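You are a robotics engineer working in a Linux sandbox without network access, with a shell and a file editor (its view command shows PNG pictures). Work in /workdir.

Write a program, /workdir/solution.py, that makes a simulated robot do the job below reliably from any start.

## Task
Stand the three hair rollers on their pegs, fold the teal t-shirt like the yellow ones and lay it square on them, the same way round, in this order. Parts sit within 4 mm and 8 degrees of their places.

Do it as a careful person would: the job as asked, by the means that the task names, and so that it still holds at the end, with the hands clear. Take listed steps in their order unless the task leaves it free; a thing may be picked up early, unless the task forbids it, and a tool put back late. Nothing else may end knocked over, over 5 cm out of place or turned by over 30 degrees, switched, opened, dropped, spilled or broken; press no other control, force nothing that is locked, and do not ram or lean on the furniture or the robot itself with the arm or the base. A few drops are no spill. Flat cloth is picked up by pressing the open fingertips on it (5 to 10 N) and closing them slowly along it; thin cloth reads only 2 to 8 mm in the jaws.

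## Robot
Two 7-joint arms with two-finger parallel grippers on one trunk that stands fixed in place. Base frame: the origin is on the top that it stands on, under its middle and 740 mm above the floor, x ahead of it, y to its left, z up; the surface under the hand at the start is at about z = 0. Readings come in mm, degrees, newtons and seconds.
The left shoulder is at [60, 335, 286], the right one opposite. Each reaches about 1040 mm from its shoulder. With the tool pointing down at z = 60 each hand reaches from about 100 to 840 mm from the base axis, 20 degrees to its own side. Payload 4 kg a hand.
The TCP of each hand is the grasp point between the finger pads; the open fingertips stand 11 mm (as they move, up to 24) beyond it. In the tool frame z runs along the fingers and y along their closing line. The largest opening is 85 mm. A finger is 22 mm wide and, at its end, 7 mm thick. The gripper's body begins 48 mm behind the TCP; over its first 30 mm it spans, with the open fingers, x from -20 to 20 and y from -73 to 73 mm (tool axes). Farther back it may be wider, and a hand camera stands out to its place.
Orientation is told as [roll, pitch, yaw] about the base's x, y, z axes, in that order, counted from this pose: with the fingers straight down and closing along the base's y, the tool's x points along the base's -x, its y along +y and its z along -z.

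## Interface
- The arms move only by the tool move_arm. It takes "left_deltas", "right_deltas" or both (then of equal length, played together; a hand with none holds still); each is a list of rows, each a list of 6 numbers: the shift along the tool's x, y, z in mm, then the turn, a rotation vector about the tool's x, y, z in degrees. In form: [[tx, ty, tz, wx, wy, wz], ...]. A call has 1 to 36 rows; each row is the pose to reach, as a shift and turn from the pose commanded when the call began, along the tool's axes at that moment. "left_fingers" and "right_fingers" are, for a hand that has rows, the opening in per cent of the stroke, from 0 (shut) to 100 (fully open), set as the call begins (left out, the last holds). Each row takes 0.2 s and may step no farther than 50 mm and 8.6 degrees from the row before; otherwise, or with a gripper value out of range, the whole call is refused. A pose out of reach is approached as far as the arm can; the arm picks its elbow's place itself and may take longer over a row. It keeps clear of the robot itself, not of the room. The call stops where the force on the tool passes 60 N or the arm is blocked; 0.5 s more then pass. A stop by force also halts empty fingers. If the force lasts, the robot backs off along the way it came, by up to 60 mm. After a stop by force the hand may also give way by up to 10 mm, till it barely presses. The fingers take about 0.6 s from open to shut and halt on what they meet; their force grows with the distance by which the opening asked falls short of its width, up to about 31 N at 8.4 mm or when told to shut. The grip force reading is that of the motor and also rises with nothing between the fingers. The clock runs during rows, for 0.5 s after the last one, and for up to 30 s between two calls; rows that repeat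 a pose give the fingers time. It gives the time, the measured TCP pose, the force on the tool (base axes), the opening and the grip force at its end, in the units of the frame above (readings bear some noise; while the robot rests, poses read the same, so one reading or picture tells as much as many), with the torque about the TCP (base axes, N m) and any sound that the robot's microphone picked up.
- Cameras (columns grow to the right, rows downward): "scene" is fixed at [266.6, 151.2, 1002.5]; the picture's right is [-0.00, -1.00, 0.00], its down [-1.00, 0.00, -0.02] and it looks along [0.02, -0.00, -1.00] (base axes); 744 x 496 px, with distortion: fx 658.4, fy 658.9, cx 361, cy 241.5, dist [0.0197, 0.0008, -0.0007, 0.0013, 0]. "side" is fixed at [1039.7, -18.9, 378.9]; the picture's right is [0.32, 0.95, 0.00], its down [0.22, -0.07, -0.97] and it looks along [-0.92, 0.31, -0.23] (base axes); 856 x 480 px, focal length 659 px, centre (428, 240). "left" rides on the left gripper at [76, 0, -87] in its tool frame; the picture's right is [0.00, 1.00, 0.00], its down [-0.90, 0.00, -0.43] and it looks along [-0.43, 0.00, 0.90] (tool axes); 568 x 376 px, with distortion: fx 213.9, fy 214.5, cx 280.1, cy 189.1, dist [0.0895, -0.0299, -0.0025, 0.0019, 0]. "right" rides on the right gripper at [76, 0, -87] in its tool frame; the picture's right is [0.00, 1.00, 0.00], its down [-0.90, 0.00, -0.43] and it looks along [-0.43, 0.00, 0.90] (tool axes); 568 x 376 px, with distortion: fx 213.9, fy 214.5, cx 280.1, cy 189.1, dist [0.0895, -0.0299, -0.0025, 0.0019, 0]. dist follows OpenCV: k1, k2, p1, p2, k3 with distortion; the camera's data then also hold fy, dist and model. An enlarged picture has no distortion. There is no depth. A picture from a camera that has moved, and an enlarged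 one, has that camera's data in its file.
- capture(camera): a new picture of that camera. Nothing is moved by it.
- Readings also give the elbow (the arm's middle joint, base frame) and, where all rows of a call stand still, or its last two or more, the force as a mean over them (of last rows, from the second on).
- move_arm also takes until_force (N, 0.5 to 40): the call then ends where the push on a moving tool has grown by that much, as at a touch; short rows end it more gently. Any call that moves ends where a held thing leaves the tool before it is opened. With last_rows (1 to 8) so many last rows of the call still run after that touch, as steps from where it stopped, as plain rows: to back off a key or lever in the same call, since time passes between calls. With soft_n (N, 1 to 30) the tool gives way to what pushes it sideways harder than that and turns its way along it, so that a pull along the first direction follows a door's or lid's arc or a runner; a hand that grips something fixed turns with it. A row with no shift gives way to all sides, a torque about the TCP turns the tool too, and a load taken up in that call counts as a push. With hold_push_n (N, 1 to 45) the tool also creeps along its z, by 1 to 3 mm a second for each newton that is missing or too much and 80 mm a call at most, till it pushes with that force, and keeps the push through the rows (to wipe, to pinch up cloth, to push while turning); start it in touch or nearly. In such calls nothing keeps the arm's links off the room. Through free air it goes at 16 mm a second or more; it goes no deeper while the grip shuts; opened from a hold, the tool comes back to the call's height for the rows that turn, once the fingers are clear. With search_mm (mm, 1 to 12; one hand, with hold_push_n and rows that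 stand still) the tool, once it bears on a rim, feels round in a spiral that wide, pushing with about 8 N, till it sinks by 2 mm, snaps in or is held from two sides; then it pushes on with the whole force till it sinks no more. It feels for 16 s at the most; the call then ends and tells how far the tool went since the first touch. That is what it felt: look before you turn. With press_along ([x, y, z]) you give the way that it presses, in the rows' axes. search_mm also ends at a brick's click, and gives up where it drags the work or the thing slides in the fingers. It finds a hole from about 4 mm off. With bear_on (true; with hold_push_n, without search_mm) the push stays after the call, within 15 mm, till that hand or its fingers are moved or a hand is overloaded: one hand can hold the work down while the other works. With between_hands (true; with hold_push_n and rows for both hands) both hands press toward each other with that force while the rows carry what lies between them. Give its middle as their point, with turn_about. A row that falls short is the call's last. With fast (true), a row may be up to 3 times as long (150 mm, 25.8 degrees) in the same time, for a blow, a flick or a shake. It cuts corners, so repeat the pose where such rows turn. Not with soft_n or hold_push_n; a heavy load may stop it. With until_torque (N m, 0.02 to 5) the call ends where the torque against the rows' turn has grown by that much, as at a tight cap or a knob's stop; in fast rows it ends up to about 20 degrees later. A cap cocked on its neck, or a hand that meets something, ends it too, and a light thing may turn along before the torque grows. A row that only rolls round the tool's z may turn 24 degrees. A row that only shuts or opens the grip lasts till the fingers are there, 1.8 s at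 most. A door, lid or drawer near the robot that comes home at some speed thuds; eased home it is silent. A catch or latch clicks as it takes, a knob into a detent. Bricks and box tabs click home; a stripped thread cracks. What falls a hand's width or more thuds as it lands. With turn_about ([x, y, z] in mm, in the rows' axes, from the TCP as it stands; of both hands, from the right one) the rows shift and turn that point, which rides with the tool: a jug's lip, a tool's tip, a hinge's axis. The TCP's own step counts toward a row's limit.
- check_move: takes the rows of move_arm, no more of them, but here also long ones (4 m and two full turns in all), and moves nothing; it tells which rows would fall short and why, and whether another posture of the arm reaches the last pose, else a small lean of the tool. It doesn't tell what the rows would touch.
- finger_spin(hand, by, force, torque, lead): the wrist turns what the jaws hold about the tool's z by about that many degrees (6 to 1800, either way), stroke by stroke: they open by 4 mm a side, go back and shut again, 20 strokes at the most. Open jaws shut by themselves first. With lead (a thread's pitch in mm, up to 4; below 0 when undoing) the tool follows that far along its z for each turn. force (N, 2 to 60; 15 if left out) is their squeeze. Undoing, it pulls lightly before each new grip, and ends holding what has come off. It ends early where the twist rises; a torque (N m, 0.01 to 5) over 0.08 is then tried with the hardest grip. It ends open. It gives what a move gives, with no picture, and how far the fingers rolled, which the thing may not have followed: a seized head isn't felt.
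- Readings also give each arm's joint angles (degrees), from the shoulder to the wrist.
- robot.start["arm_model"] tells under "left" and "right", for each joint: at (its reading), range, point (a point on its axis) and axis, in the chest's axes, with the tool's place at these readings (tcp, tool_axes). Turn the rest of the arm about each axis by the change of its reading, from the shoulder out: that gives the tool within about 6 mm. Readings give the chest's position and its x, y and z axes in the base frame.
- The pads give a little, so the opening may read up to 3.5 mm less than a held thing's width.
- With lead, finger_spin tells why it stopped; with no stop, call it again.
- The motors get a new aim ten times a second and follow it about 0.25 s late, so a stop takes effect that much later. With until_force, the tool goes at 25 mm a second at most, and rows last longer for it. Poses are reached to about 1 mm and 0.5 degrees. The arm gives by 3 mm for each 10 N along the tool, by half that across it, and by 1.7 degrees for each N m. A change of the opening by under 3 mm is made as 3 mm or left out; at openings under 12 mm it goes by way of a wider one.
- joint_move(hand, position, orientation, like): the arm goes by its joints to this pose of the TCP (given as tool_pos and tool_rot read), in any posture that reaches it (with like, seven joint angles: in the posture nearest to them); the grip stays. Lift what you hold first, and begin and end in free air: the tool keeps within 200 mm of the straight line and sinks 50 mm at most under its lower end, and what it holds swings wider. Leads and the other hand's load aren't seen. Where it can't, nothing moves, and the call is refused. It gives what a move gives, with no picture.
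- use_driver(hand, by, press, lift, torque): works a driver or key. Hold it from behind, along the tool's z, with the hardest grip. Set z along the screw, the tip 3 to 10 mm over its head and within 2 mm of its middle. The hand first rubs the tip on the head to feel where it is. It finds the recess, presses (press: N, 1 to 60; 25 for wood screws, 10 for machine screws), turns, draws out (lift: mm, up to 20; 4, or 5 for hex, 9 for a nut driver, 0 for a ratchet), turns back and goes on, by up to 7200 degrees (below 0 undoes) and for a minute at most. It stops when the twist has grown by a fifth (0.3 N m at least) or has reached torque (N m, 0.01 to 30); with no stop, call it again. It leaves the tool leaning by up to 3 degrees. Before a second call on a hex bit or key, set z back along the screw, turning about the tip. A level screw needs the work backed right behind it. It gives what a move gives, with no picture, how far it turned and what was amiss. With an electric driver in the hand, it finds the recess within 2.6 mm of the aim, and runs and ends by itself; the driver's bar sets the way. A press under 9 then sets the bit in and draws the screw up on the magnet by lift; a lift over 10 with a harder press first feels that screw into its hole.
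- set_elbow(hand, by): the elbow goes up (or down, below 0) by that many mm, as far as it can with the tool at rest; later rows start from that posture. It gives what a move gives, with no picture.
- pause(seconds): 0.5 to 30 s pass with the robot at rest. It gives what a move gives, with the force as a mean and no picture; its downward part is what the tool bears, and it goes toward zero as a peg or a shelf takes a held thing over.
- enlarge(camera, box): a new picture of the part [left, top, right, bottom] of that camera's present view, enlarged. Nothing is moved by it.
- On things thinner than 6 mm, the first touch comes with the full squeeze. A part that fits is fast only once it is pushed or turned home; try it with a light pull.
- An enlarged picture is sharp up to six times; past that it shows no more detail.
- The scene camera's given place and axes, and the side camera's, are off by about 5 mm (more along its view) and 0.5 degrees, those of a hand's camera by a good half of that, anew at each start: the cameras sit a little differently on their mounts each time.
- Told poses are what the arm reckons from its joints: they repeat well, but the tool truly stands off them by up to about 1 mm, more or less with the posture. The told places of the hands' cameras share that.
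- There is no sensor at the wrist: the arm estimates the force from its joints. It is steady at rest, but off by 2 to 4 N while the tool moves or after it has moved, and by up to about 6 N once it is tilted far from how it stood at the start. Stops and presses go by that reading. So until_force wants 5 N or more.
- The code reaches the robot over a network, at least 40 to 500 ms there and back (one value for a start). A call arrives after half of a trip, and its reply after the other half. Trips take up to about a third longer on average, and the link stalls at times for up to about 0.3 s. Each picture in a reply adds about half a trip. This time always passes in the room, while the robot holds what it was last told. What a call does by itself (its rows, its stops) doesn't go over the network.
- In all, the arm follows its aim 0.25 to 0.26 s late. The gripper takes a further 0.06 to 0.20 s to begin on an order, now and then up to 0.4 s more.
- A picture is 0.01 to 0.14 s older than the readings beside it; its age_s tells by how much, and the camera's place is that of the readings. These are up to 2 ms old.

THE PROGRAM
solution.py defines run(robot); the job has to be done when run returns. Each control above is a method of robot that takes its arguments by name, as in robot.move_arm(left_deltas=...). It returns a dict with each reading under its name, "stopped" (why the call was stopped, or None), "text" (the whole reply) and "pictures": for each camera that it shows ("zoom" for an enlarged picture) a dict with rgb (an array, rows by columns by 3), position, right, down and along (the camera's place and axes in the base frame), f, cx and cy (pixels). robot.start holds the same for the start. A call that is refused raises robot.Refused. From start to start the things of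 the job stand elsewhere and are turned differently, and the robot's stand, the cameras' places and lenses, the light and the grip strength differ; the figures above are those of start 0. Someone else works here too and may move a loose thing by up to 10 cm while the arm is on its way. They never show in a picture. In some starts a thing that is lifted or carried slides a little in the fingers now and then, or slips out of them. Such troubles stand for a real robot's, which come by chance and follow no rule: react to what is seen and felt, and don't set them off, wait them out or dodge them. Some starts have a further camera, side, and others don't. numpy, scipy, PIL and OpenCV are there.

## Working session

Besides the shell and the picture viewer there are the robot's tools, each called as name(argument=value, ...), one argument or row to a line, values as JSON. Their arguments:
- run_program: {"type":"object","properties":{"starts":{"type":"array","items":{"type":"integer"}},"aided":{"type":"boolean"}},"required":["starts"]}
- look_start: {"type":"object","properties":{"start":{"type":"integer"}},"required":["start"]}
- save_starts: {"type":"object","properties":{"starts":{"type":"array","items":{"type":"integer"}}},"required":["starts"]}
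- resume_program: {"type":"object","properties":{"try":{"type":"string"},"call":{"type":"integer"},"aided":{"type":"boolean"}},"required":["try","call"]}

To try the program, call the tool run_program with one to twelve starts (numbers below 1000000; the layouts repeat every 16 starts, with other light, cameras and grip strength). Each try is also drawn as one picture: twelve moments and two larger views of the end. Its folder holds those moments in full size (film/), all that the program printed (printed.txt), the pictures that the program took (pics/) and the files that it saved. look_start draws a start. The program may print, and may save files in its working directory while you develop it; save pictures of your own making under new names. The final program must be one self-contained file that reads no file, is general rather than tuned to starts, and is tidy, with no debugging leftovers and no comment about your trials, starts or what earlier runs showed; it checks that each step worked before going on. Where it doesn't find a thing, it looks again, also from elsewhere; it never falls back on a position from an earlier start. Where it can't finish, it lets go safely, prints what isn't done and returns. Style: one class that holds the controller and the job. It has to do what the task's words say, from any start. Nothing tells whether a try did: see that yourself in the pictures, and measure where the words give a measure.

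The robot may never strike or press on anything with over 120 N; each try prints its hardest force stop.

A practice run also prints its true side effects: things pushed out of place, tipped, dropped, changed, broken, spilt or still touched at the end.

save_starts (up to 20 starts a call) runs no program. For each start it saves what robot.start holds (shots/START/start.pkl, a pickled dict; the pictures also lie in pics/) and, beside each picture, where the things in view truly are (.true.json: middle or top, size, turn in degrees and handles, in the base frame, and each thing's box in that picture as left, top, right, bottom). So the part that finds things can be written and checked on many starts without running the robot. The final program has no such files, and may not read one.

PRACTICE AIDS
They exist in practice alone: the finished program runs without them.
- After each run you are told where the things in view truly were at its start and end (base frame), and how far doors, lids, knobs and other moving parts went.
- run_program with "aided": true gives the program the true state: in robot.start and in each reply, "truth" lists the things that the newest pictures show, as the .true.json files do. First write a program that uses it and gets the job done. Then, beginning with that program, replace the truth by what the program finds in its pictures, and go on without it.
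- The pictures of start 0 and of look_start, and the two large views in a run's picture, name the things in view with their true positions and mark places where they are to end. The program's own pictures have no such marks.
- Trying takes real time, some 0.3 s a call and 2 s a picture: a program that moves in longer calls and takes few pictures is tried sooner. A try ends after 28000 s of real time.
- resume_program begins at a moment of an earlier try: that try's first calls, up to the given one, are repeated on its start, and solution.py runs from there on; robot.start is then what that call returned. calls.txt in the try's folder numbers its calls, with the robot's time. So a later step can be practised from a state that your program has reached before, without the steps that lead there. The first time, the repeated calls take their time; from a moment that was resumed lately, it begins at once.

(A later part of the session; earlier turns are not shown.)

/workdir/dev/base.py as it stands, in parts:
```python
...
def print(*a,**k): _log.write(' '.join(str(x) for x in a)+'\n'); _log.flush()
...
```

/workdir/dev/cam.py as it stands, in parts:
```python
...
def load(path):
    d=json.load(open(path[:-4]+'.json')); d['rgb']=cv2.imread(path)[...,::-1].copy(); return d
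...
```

View /tmp/a.png

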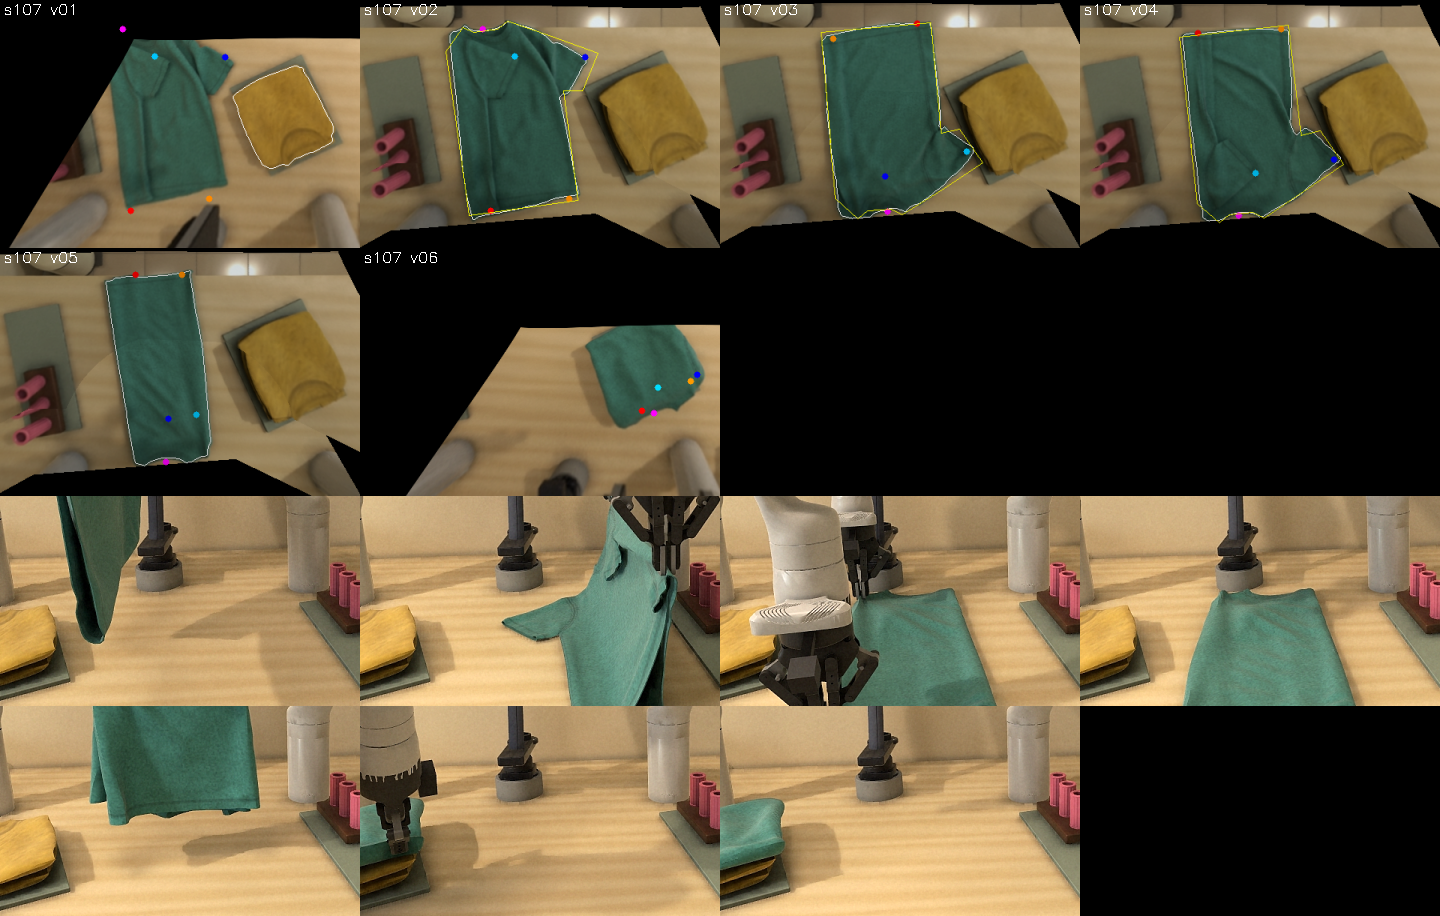

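```bash
cd /workdir; python3 dev/sheet.py 015 all 107 0.8 4; cp /tmp/a.png /tmp/a1.png; python3 dev/sheet.py 012 -2,-1 - 0.8 4; python3 -c "
import cv2,numpy as np
cv2.imwrite('/tmp/a.png',np.vstack([cv2.imread('/tmp/a1.png'),cv2.imread('/tmp/a.png')]))"; sed -n 1,200p runs/019_start1/log.txt | cut -c1-250 | tail -42
```

```text
#14 move n=3 t=30.3 dt=2.1 real=19 R 389,168,27 F-0,0,1 w3.6 E219,-21 J64,56,14,72,-14,54,15 
#15 move n=6 t=32.9 dt=2.6 real=37 L 450,301,400 F1,2,0 w6.4 E170,440 J-42,22,-70,76,21,96,-39 R 420,41,400 F0,1,-2 w3.6 E186,-166 J54,29,18,51,-9,100,21 
#16 move n=4 t=35.8 dt=2.9 real=36 L 450,300,402 F0,3,1 w70.8 E170,440 J-41,22,-70,76,21,96,-39 
#17 move n=8 t=38.9 dt=3.1 real=35 L 450,490,400 F1,2,-0 w85.3 E143,519 J-64,30,-76,70,30,100,-4 R 411,251,679 F-1,2,-5 w3.6 E122,-201 J67,20,16,41,-10,62,4 
#18 move n=7 t=42.0 dt=3.1 real=24 R 410,251,680 F1,1,-4 w3.6 E121,-200 J67,20,17,40,-11,62,4 
#19 move n=16 t=46.7 dt=4.7 real=39 L 440,230,341 F-1,2,0 w85.3 E200,433 J-33,25,-72,86,24,86,-39 R 320,-220,310 F-1,1,-1 w3.6 E93,-301 J50,5,30,102,-2,84,4 
#20 capture left [[292, -232, 298], [336, -137, 35], [388, 182, 12], [380, -69, 1]] [426, 63, 2] 0.25
view 3 
#21 move n=7 t=49.4 dt=2.7 real=16 L 381,168,49 F1,2,2 w36.4 E402,448 J-18,60,-73,121,70,62,14 
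#22 move n=2 t=50.5 dt=1.1 real=8 L 382,168,25 F1,4,4 w36.4 E413,441 J-16,62,-70,122,74,60,12 
#23 move n=3 t=51.8 dt=1.3 real=11 L 382,167,27 F-0,2,1 w4.8 E412,441 J-16,62,-70,122,74,60,12 
#24 move n=10 t=54.6 dt=2.8 real=35 L 480,371,471 F1,2,-1 w4.3 E184,483 J-48,29,-83,61,33,107,-6 R 480,-69,469 F-0,1,-3 w3.6 E167,-218 J48,21,30,53,-12,100,6 
#25 move n=4 t=58.6 dt=4.0 real=39 L 480,441,470 F1,-2,-0 w4.1 E171,509 J-55,31,-85,59,36,108,3 R 480,-140,469 F-0,3,-0 w3.6 E157,-247 J43,17,31,58,-10,100,14 stopped in row 4 (right hand): the force on the tool changed by as much as was asked; the c
span 581.4
#26 capture scene [[459, -153, 449], [515, 89, 295], [470, 444, 460], [512, 46, 152]] [505, 302, 263] 0.13
HELD l=slv?1(15) r=hem1(32)
#27 move n=14 t=62.4 dt=3.8 real=28 L 220,250,110 F0,0,-1 w3.6 E253,421 J-23,31,-67,137,34,49,-56 R 184,-207,132 F0,-1,1 w3.6 E95,-278 J62,8,19,140,-3,42,-10 
#28 capture scene [[159, -223, 119], [367, -40, 19], [208, 254, 103], [492, -56, 6]] [364, 191, 2] 0.48
view 4 
#29 move n=4 t=64.9 dt=2.5 real=13 L 221,251,112 F-1,2,-0 w70.8 E254,426 J-24,32,-68,137,34,50,-56 
#30 move n=7 t=67.3 dt=2.4 real=12 L 452,172,379 F-1,1,1 w70.8 E226,387 J-16,25,-62,74,22,94,-43 
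#31 capture left [[159, -222, 119], [367, -39, 18], [204, 302, 16], [492, -56, 6]] [364, 191, 2] 0.52
view 5 
#32 move n=5 t=69.5 dt=2.2 real=11 L 474,-44,48 F0,1,1 w36.4 E405,225 J18,60,-48,80,47,62,-54 
#33 move n=2 t=71.4 dt=1.9 real=12 L 474,-46,25 F-1,1,10 w35.1 E410,220 J19,61,-47,81,48,59,-55 
#34 move n=3 t=72.7 dt=1.3 real=8 L 474,-45,26 F0,2,4 w4.3 E410,219 J19,61,-47,80,48,60,-55 
#35 move n=10 t=75.8 dt=3.1 real=21 L 401,300,470 F1,0,-1 w4.3 E92,404 J-59,12,-80,73,13,100,-4 R 401,-1,470 F0,-1,-1 w3.6 E136,-217 J59,18,25,56,-9,100,-8 
#36 move n=6 t=78.5 dt=2.7 real=19 L 401,341,470 F1,0,-2 w4.8 E83,409 J-66,12,-81,73,13,101,3 R 400,-40,470 F-1,3,-3 w3.6 E128,-238 J56,15,25,60,-8,100,-4 stopped in row 2 (right hand): the force on the tool changed by as much as was asked; the comma
span 381.7
#37 capture scene [[379, -52, 450], [426, 14, 229], [353, 167, 1], [425, 335, 455]] [381, 328, 206] 0.12
HELD l=slv?2(29) r=hem1(32)
#38 move n=12 t=83.6 dt=5.1 real=23 L 328,-121,542 F5,4,-0 w3.6 E218,255 J28,25,-66,47,34,97,-47 R 642,-146,462 F-2,0,-1 w3.6 E276,-301 J9,32,-22,40,15,91,-14  left hand out of reach, approached as far as the arm can: row 9 (row 9: the arm would meet
#39 capture side [[622, -149, 438], [657, -131, 215], [390, -134, 25], [351, -137, 535]] [299, -83, 273] 0.12
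#40 move n=25 t=89.6 dt=6.0 real=44 L 181,64,42 F6,7,0 w3.2 E232,180 J43,33,-30,134,46,23,-117 R 524,191,39 F-6,-1,2 w3.6 E351,-67 J43,69,-18,40,17,71,-50 
#41 move n=4 t=92.8 dt=3.2 real=14 L 180,64,135 F2,1,0 w40.0 E197,273 J26,21,-50,128,25,41,-97 R 524,188,128 F-1,-0,-1 w39.6 E336,-75 J44,64,-18,35,16,81,-49 
#42 move n=9 t=96.4 dt=3.6 real=2 L 408,131,400 F-1,1,1 w85.3 E176,343 J-3,17,-46,75,12,93,-41 R 332,-300,379 F0,-0,-0 w84.8 E96,-339 J-6,5,-14,90,1,99,-7 
#43 capture left [[508, 196, 7], [557, 134, 2], [314, -98, 7], [205, 58, 34]] [141, 119, 2] 0.49
#44 move n=3 t=98.4 dt=2.0 real=1 L 248,111,300 F-0,1,1 w85.3 E124,331 J6,9,-49,102,6,81,-57 
#45 capture left [[508, 196, 7], [557, 134, 2], [314, -98, 7], [205, 58, 34]] [141, 119, 2] 0.49
fit [503.1, 264.6, 204.5] 0.86 0.74
view 6 
#46 enlarge left
```

View /tmp/a.png

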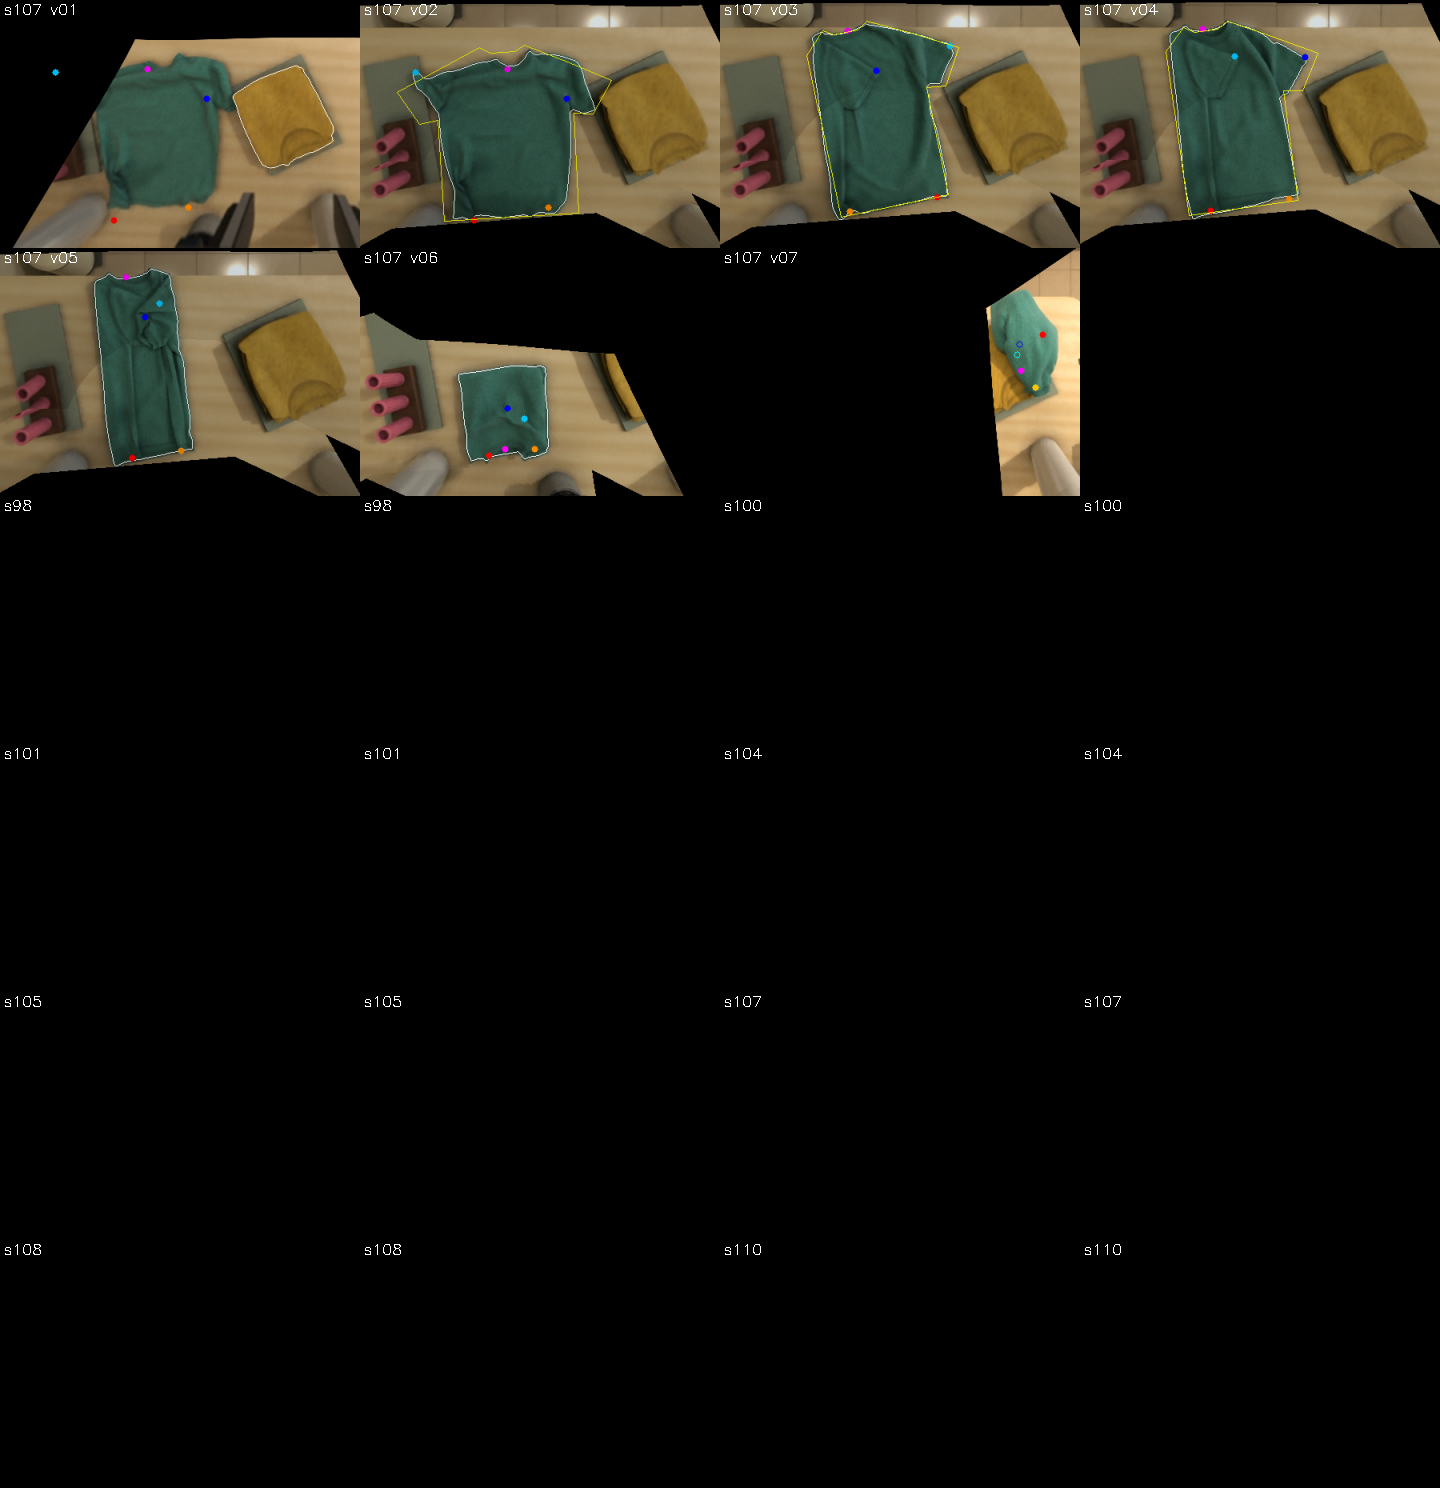

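```bash
cd /workdir; ls shots/8/pics; python3 - <<'E'
import cv2,numpy as np,json,glob
ims=[cv2.resize(cv2.imread(f),(744,496)) for f in sorted(glob.glob('shots/8/pics/*.png'))]
while len(ims)%2: ims.append(ims[0]*0)
cv2.imwrite('/tmp/a.png',np.vstack([np.hstack(ims[i:i+2]) for i in range(0,len(ims),2)]))
import pickle
for s in range(16):
    T={}
    for f in glob.glob(f'shots/{s}/pics/*.true.json'):
        for t in json.load(open(f))['things']:
            T.setdefault(t['name'],t)
    st=pickle.load(open(f'shots/{s}/start.pkl','rb'))
    print(s,*['%s %s %s|'%(n.split()[-2][:4]+n.split()[-1][:3],[int(v) for v in T[n]['centre'][:2]],T[n].get('yaw','')) for n in ('roller board','teal t-shirt','linen board','folded yellow t-shirt') if n in T],np.round(st['left_tool_pos']),np.round(st['right_tool_pos']),np.round(st['pictures']['scene']['position']))
E
```

```text
000_left.json
000_left.png
000_left.true.json
000_right.json
000_right.png
000_right.true.json
000_scene.json
000_scene.png
000_scene.true.json
000_side.json
000_side.png
000_side.true.json
0 rollboa [354, 386] 103.0| tealt-s [335, 81] | lineboa [369, -176] 72.0| yellt-s [375, -175] 73.0| [463. 490. 282.] [375.  33. 358.] [ 267.  151. 1002.]
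1 rollboa [328, 398] 95.0| tealt-s [318, 93] | yellt-s [334, -246] 99.0| [391. 545. 302.] [375.  32. 362.] [455. 289. 997.]
2 rollboa [305, 398] 110.0| tealt-s [318, 93] | lineboa [376, -252] 101.0| yellt-s [380, -248] 102.0| [481. 565. 315.] [372.  56. 292.] [ 430.  217. 1042.]
3 rollboa [369, 427] 93.0| tealt-s [309, 119] | yellt-s [337, -259] 79.0| [399. 483. 345.] [374.  40. 350.] [596. 246. 953.]
4 rollboa [330, 446] 93.0| tealt-s [335, 81] | lineboa [366, -214] 106.0| yellt-s [370, -210] 107.0| [376. 501. 344.] [369.  72. 348.] [596. 229. 942.]
5 rollboa [312, 425] 80.0| tealt-s [309, 119] | lineboa [318, -189] 81.0| yellt-s [323, -187] 82.0| [397. 485. 353.] [375.  37. 308.] [ 33.  85. 949.]
6 rollboa [322, 444] 104.0| tealt-s [335, 81] | lineboa [317, -187] 66.0| yellt-s [323, -186] 67.0| [352. 464. 358.] [371.  63. 345.] [ 366.  150. 1004.]
7 rollboa [348, 392] 98.0| tealt-s [326, 107] | lineboa [372, -183] 106.0| yellt-s [377, -179] 108.0| [486. 537. 323.] [372.  53. 282.] [ 236.   34. 1004.]
8 rollboa [169, -162] -86.0| tealt-s [174, 143] | [460.   0. 377.] [ 286. -360.  370.] [ -20.  108. 1014.]
9 rollboa [307, 404] 108.0| tealt-s [326, 107] | lineboa [329, -189] 111.0| yellt-s [333, -184] 112.0| [448. 524. 336.] [375.  31. 332.] [ 264.   17. 1006.]
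10 rollboa [367, 424] 97.0| tealt-s [335, 81] | lineboa [373, -228] 80.0| yellt-s [379, -227] 81.0| [351. 463. 365.] [374.  45. 288.] [ 413.  134. 1000.]
11 rollboa [311, 396] 101.0| tealt-s [335, 81] | lineboa [324, -215] 115.0| yellt-s [327, -210] 116.0| [388. 515. 333.] [374.  46. 334.] [399. 352. 985.]
12 rollboa [302, 432] 110.0| tealt-s [309, 119] | lineboa [308, -208] 98.0| yellt-s [313, -204] 99.0| [413. 599. 275.] [372.  52. 311.] [ 324.  217. 1025.]
13 rollboa [363, 418] 101.0| tealt-s [326, 107] | lineboa [325, -276] 117.0| yellt-s [329, -271] 118.0| [444. 561. 302.] [375.  32. 327.] [ 94.  24. 973.]
14 rollboa [308, 399] 94.0| tealt-s [326, 107] | lineboa [325, -201] 108.0| yellt-s [330, -197] 110.0| [522. 546. 268.] [376.   2. 337.] [ 187.  -19. 1001.]
15 rollboa [354, 416] 88.0| tealt-s [309, 119] | yellt-s [337, -268] 118.0| [436. 619. 296.] [374.  48. 340.] [ 563.  278. 1009.]
```

View /tmp/a.png

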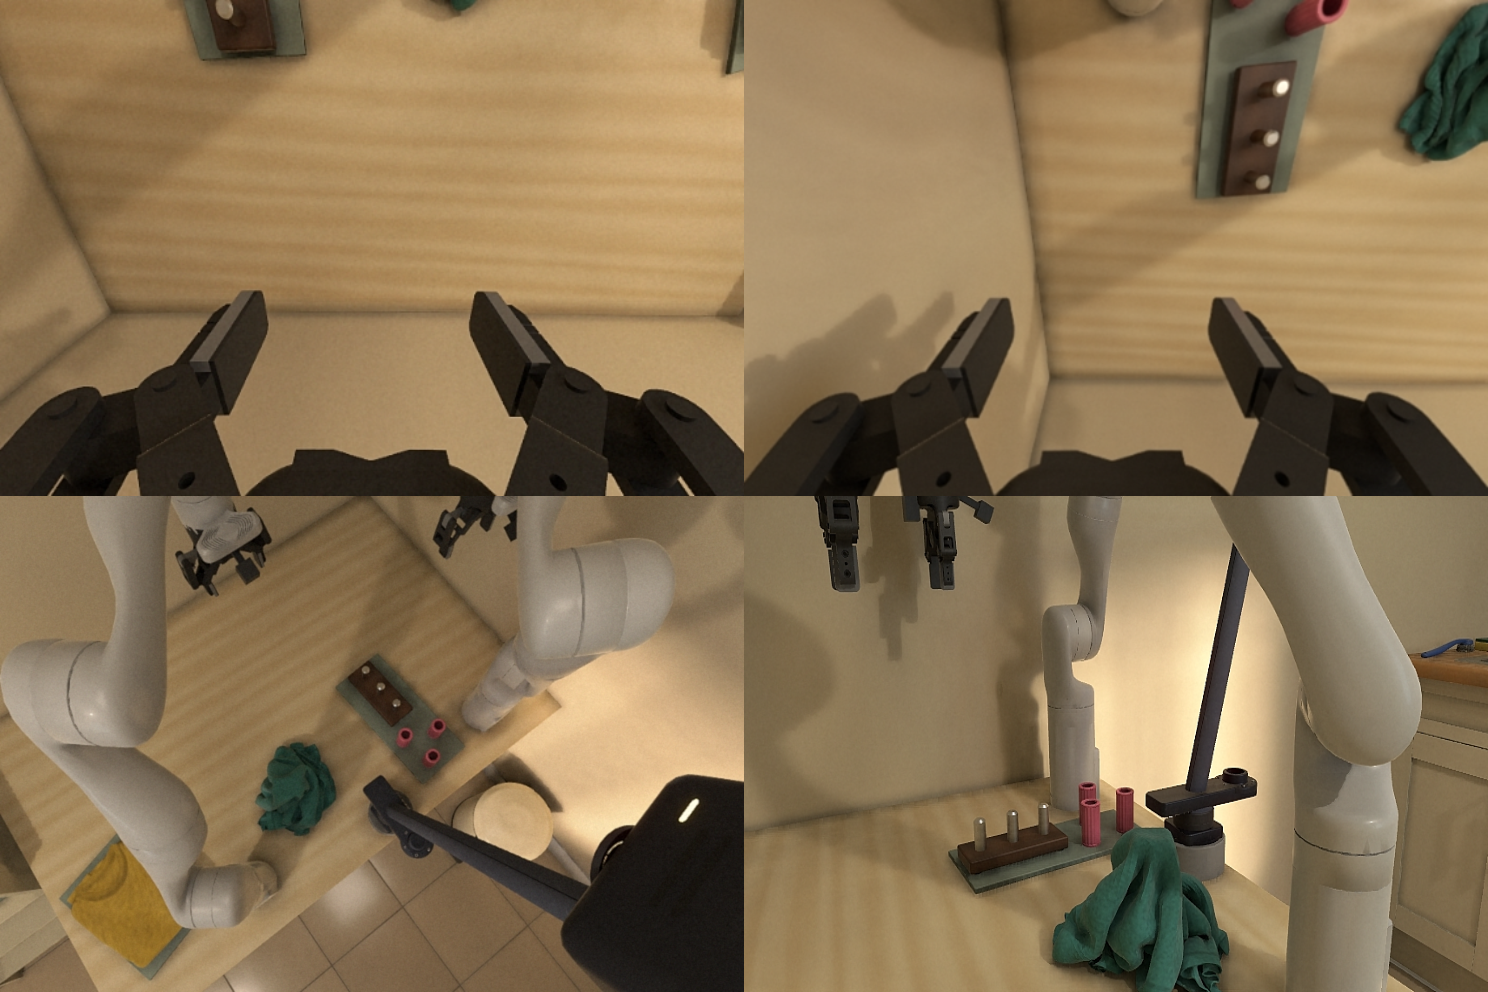

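```bash
cd /workdir; tail -24 runs/019_start0/log.txt | cut -c1-250; ls runs/019_start0/pics | grep png; ls runs/019_start0/film; grep -h "HELD\|span" runs/019_start*/log.txt | paste - - | head -20
```

```text
view 4 
#29 move n=4 t=62.4 dt=2.4 real=13 L 220,251,112 F2,-1,-1 w70.5 E227,406 J-22,27,-62,138,29,46,-49 
#30 move n=7 t=64.7 dt=2.3 real=14 L 450,171,379 F2,-1,-0 w70.5 E217,375 J-13,24,-56,74,20,93,-40 
#31 capture left [[151, -223, 102], [367, 4, 3], [204, 275, 6], [461, -71, 6]] [375, 181, 10] 0.48
view 5 
#32 move n=5 t=66.8 dt=2.1 real=12 L 444,-43,47 F1,-1,0 w35.9 E386,214 J21,56,-44,85,42,57,-59 
#33 move n=2 t=67.9 dt=1.1 real=8 L 444,-44,24 F1,0,6 w36.5 E391,207 J22,58,-42,86,44,54,-60 
#34 move n=3 t=69.7 dt=1.8 real=12 L 444,-44,26 F2,0,3 w3.5 E391,208 J21,58,-42,86,44,54,-60 
#35 move n=10 t=72.5 dt=2.8 real=18 L 400,301,470 F2,-2,-1 w3.5 E80,371 J-52,7,-66,73,7,100,3 R 401,-1,469 F0,1,1 w2.7 E134,-214 J60,19,27,56,-9,100,-8 
#36 move n=6 t=74.8 dt=2.3 real=11 L 400,328,470 F2,-6,-1 w4.1 E76,370 J-56,7,-64,74,6,100,8 R 400,-28,470 F-1,5,1 w3.2 E128,-231 J58,16,27,59,-8,100,-5 stopped in row 2 (right hand): the force on the tool changed by as much as was asked; the command
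span 356.2
#37 capture scene [[375, -38, 431], [357, -27, 161], [363, 228, 4], [423, 313, 438]] [346, 322, 226] 0.12
HELD l=slv?2(42) r=hem1(48)
#38 move n=12 t=79.8 dt=5.0 real=25 L 352,-118,542 F9,1,-3 w3.5 E219,257 J28,25,-63,46,33,95,-45 R 640,-145,463 F-9,-0,2 w3.2 E283,-306 J8,33,-28,39,19,92,-15  left hand out of reach, approached as far as the arm can: row 9 (row 9: the arm would meet
#39 capture side [[622, -147, 420], [656, -163, 165], [379, -205, 57], [383, -138, 522]] [325, -80, 292] 0.11
#40 move n=24 t=85.7 dt=5.9 real=40 L 209,66,44 F12,7,0 w3.5 E245,192 J38,34,-31,132,46,25,-112 R 528,193,37 F-11,-4,6 w2.4 E357,-68 J42,70,-21,38,21,73,-50 
#41 move n=4 t=88.1 dt=2.4 real=14 L 206,64,136 F4,2,-0 w39.7 E208,279 J22,22,-50,126,27,42,-94 R 531,188,125 F-4,-2,0 w40.5 E344,-76 J43,65,-21,33,20,82,-50 
#42 move n=9 t=90.9 dt=2.8 real=14 L 409,128,400 F1,-1,-0 w85.3 E195,359 J-8,20,-57,74,16,94,-45 R 331,-298,376 F-0,-1,-0 w85.3 E93,-342 J-10,5,-18,90,1,98,-8 
#43 capture left [[338, -280, 332], [416, -259, 52], [288, -56, 11], [412, -102, 59]] [366, -23, 56] 0.23
#44 move n=3 t=92.7 dt=1.8 real=5 L 248,110,302 F1,0,0 w85.3 E141,344 J-3,12,-62,102,9,81,-61 
#45 capture left [[339, -280, 332], [416, -259, 52], [288, -56, 11], [412, -102, 59]] [365, -23, 57] 0.23
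fit [154.8, -439.2, 57.9] 0.94 0.54
view 6 
#46 enlarge left
000_left.png
000_right.png
000_scene.png
000_side.png
002_left.png
005_left.png
015_right.png
027_left.png
035_scene.png
037_scene.png
040_left.png
048_scene.png
050_side.png
057_left.png
059_left.png
060_zoom.png
00_0s.png
01_12s.png
02_18s.png
03_29s.png
04_44s.png
05_50s.png
06_56s.png
07_60s.png
08_72s.png
09_80s.png
10_86s.png
11_94s.png
span 563.1	HELD l=slv?1(30) r=hem1(48)
span 356.2	HELD l=slv?2(42) r=hem1(48)
span 581.4	HELD l=slv?1(15) r=hem1(32)
span 381.7	HELD l=slv?2(29) r=hem1(32)
span 558.9	HELD l=slv?1(12) r=hem1(31)
span 385.2	HELD l=slv?2(27) r=hem1(31)
span 560.6	HELD l=slv?1(18) r=hem1(38)
span 386.0	HELD l=slv?2(28) r=hem1(38)
span 566.0	HELD l=slv?1(28) r=hem1(22)
span 388.4	HELD l=slv?2(24) r=hem1(24)
```

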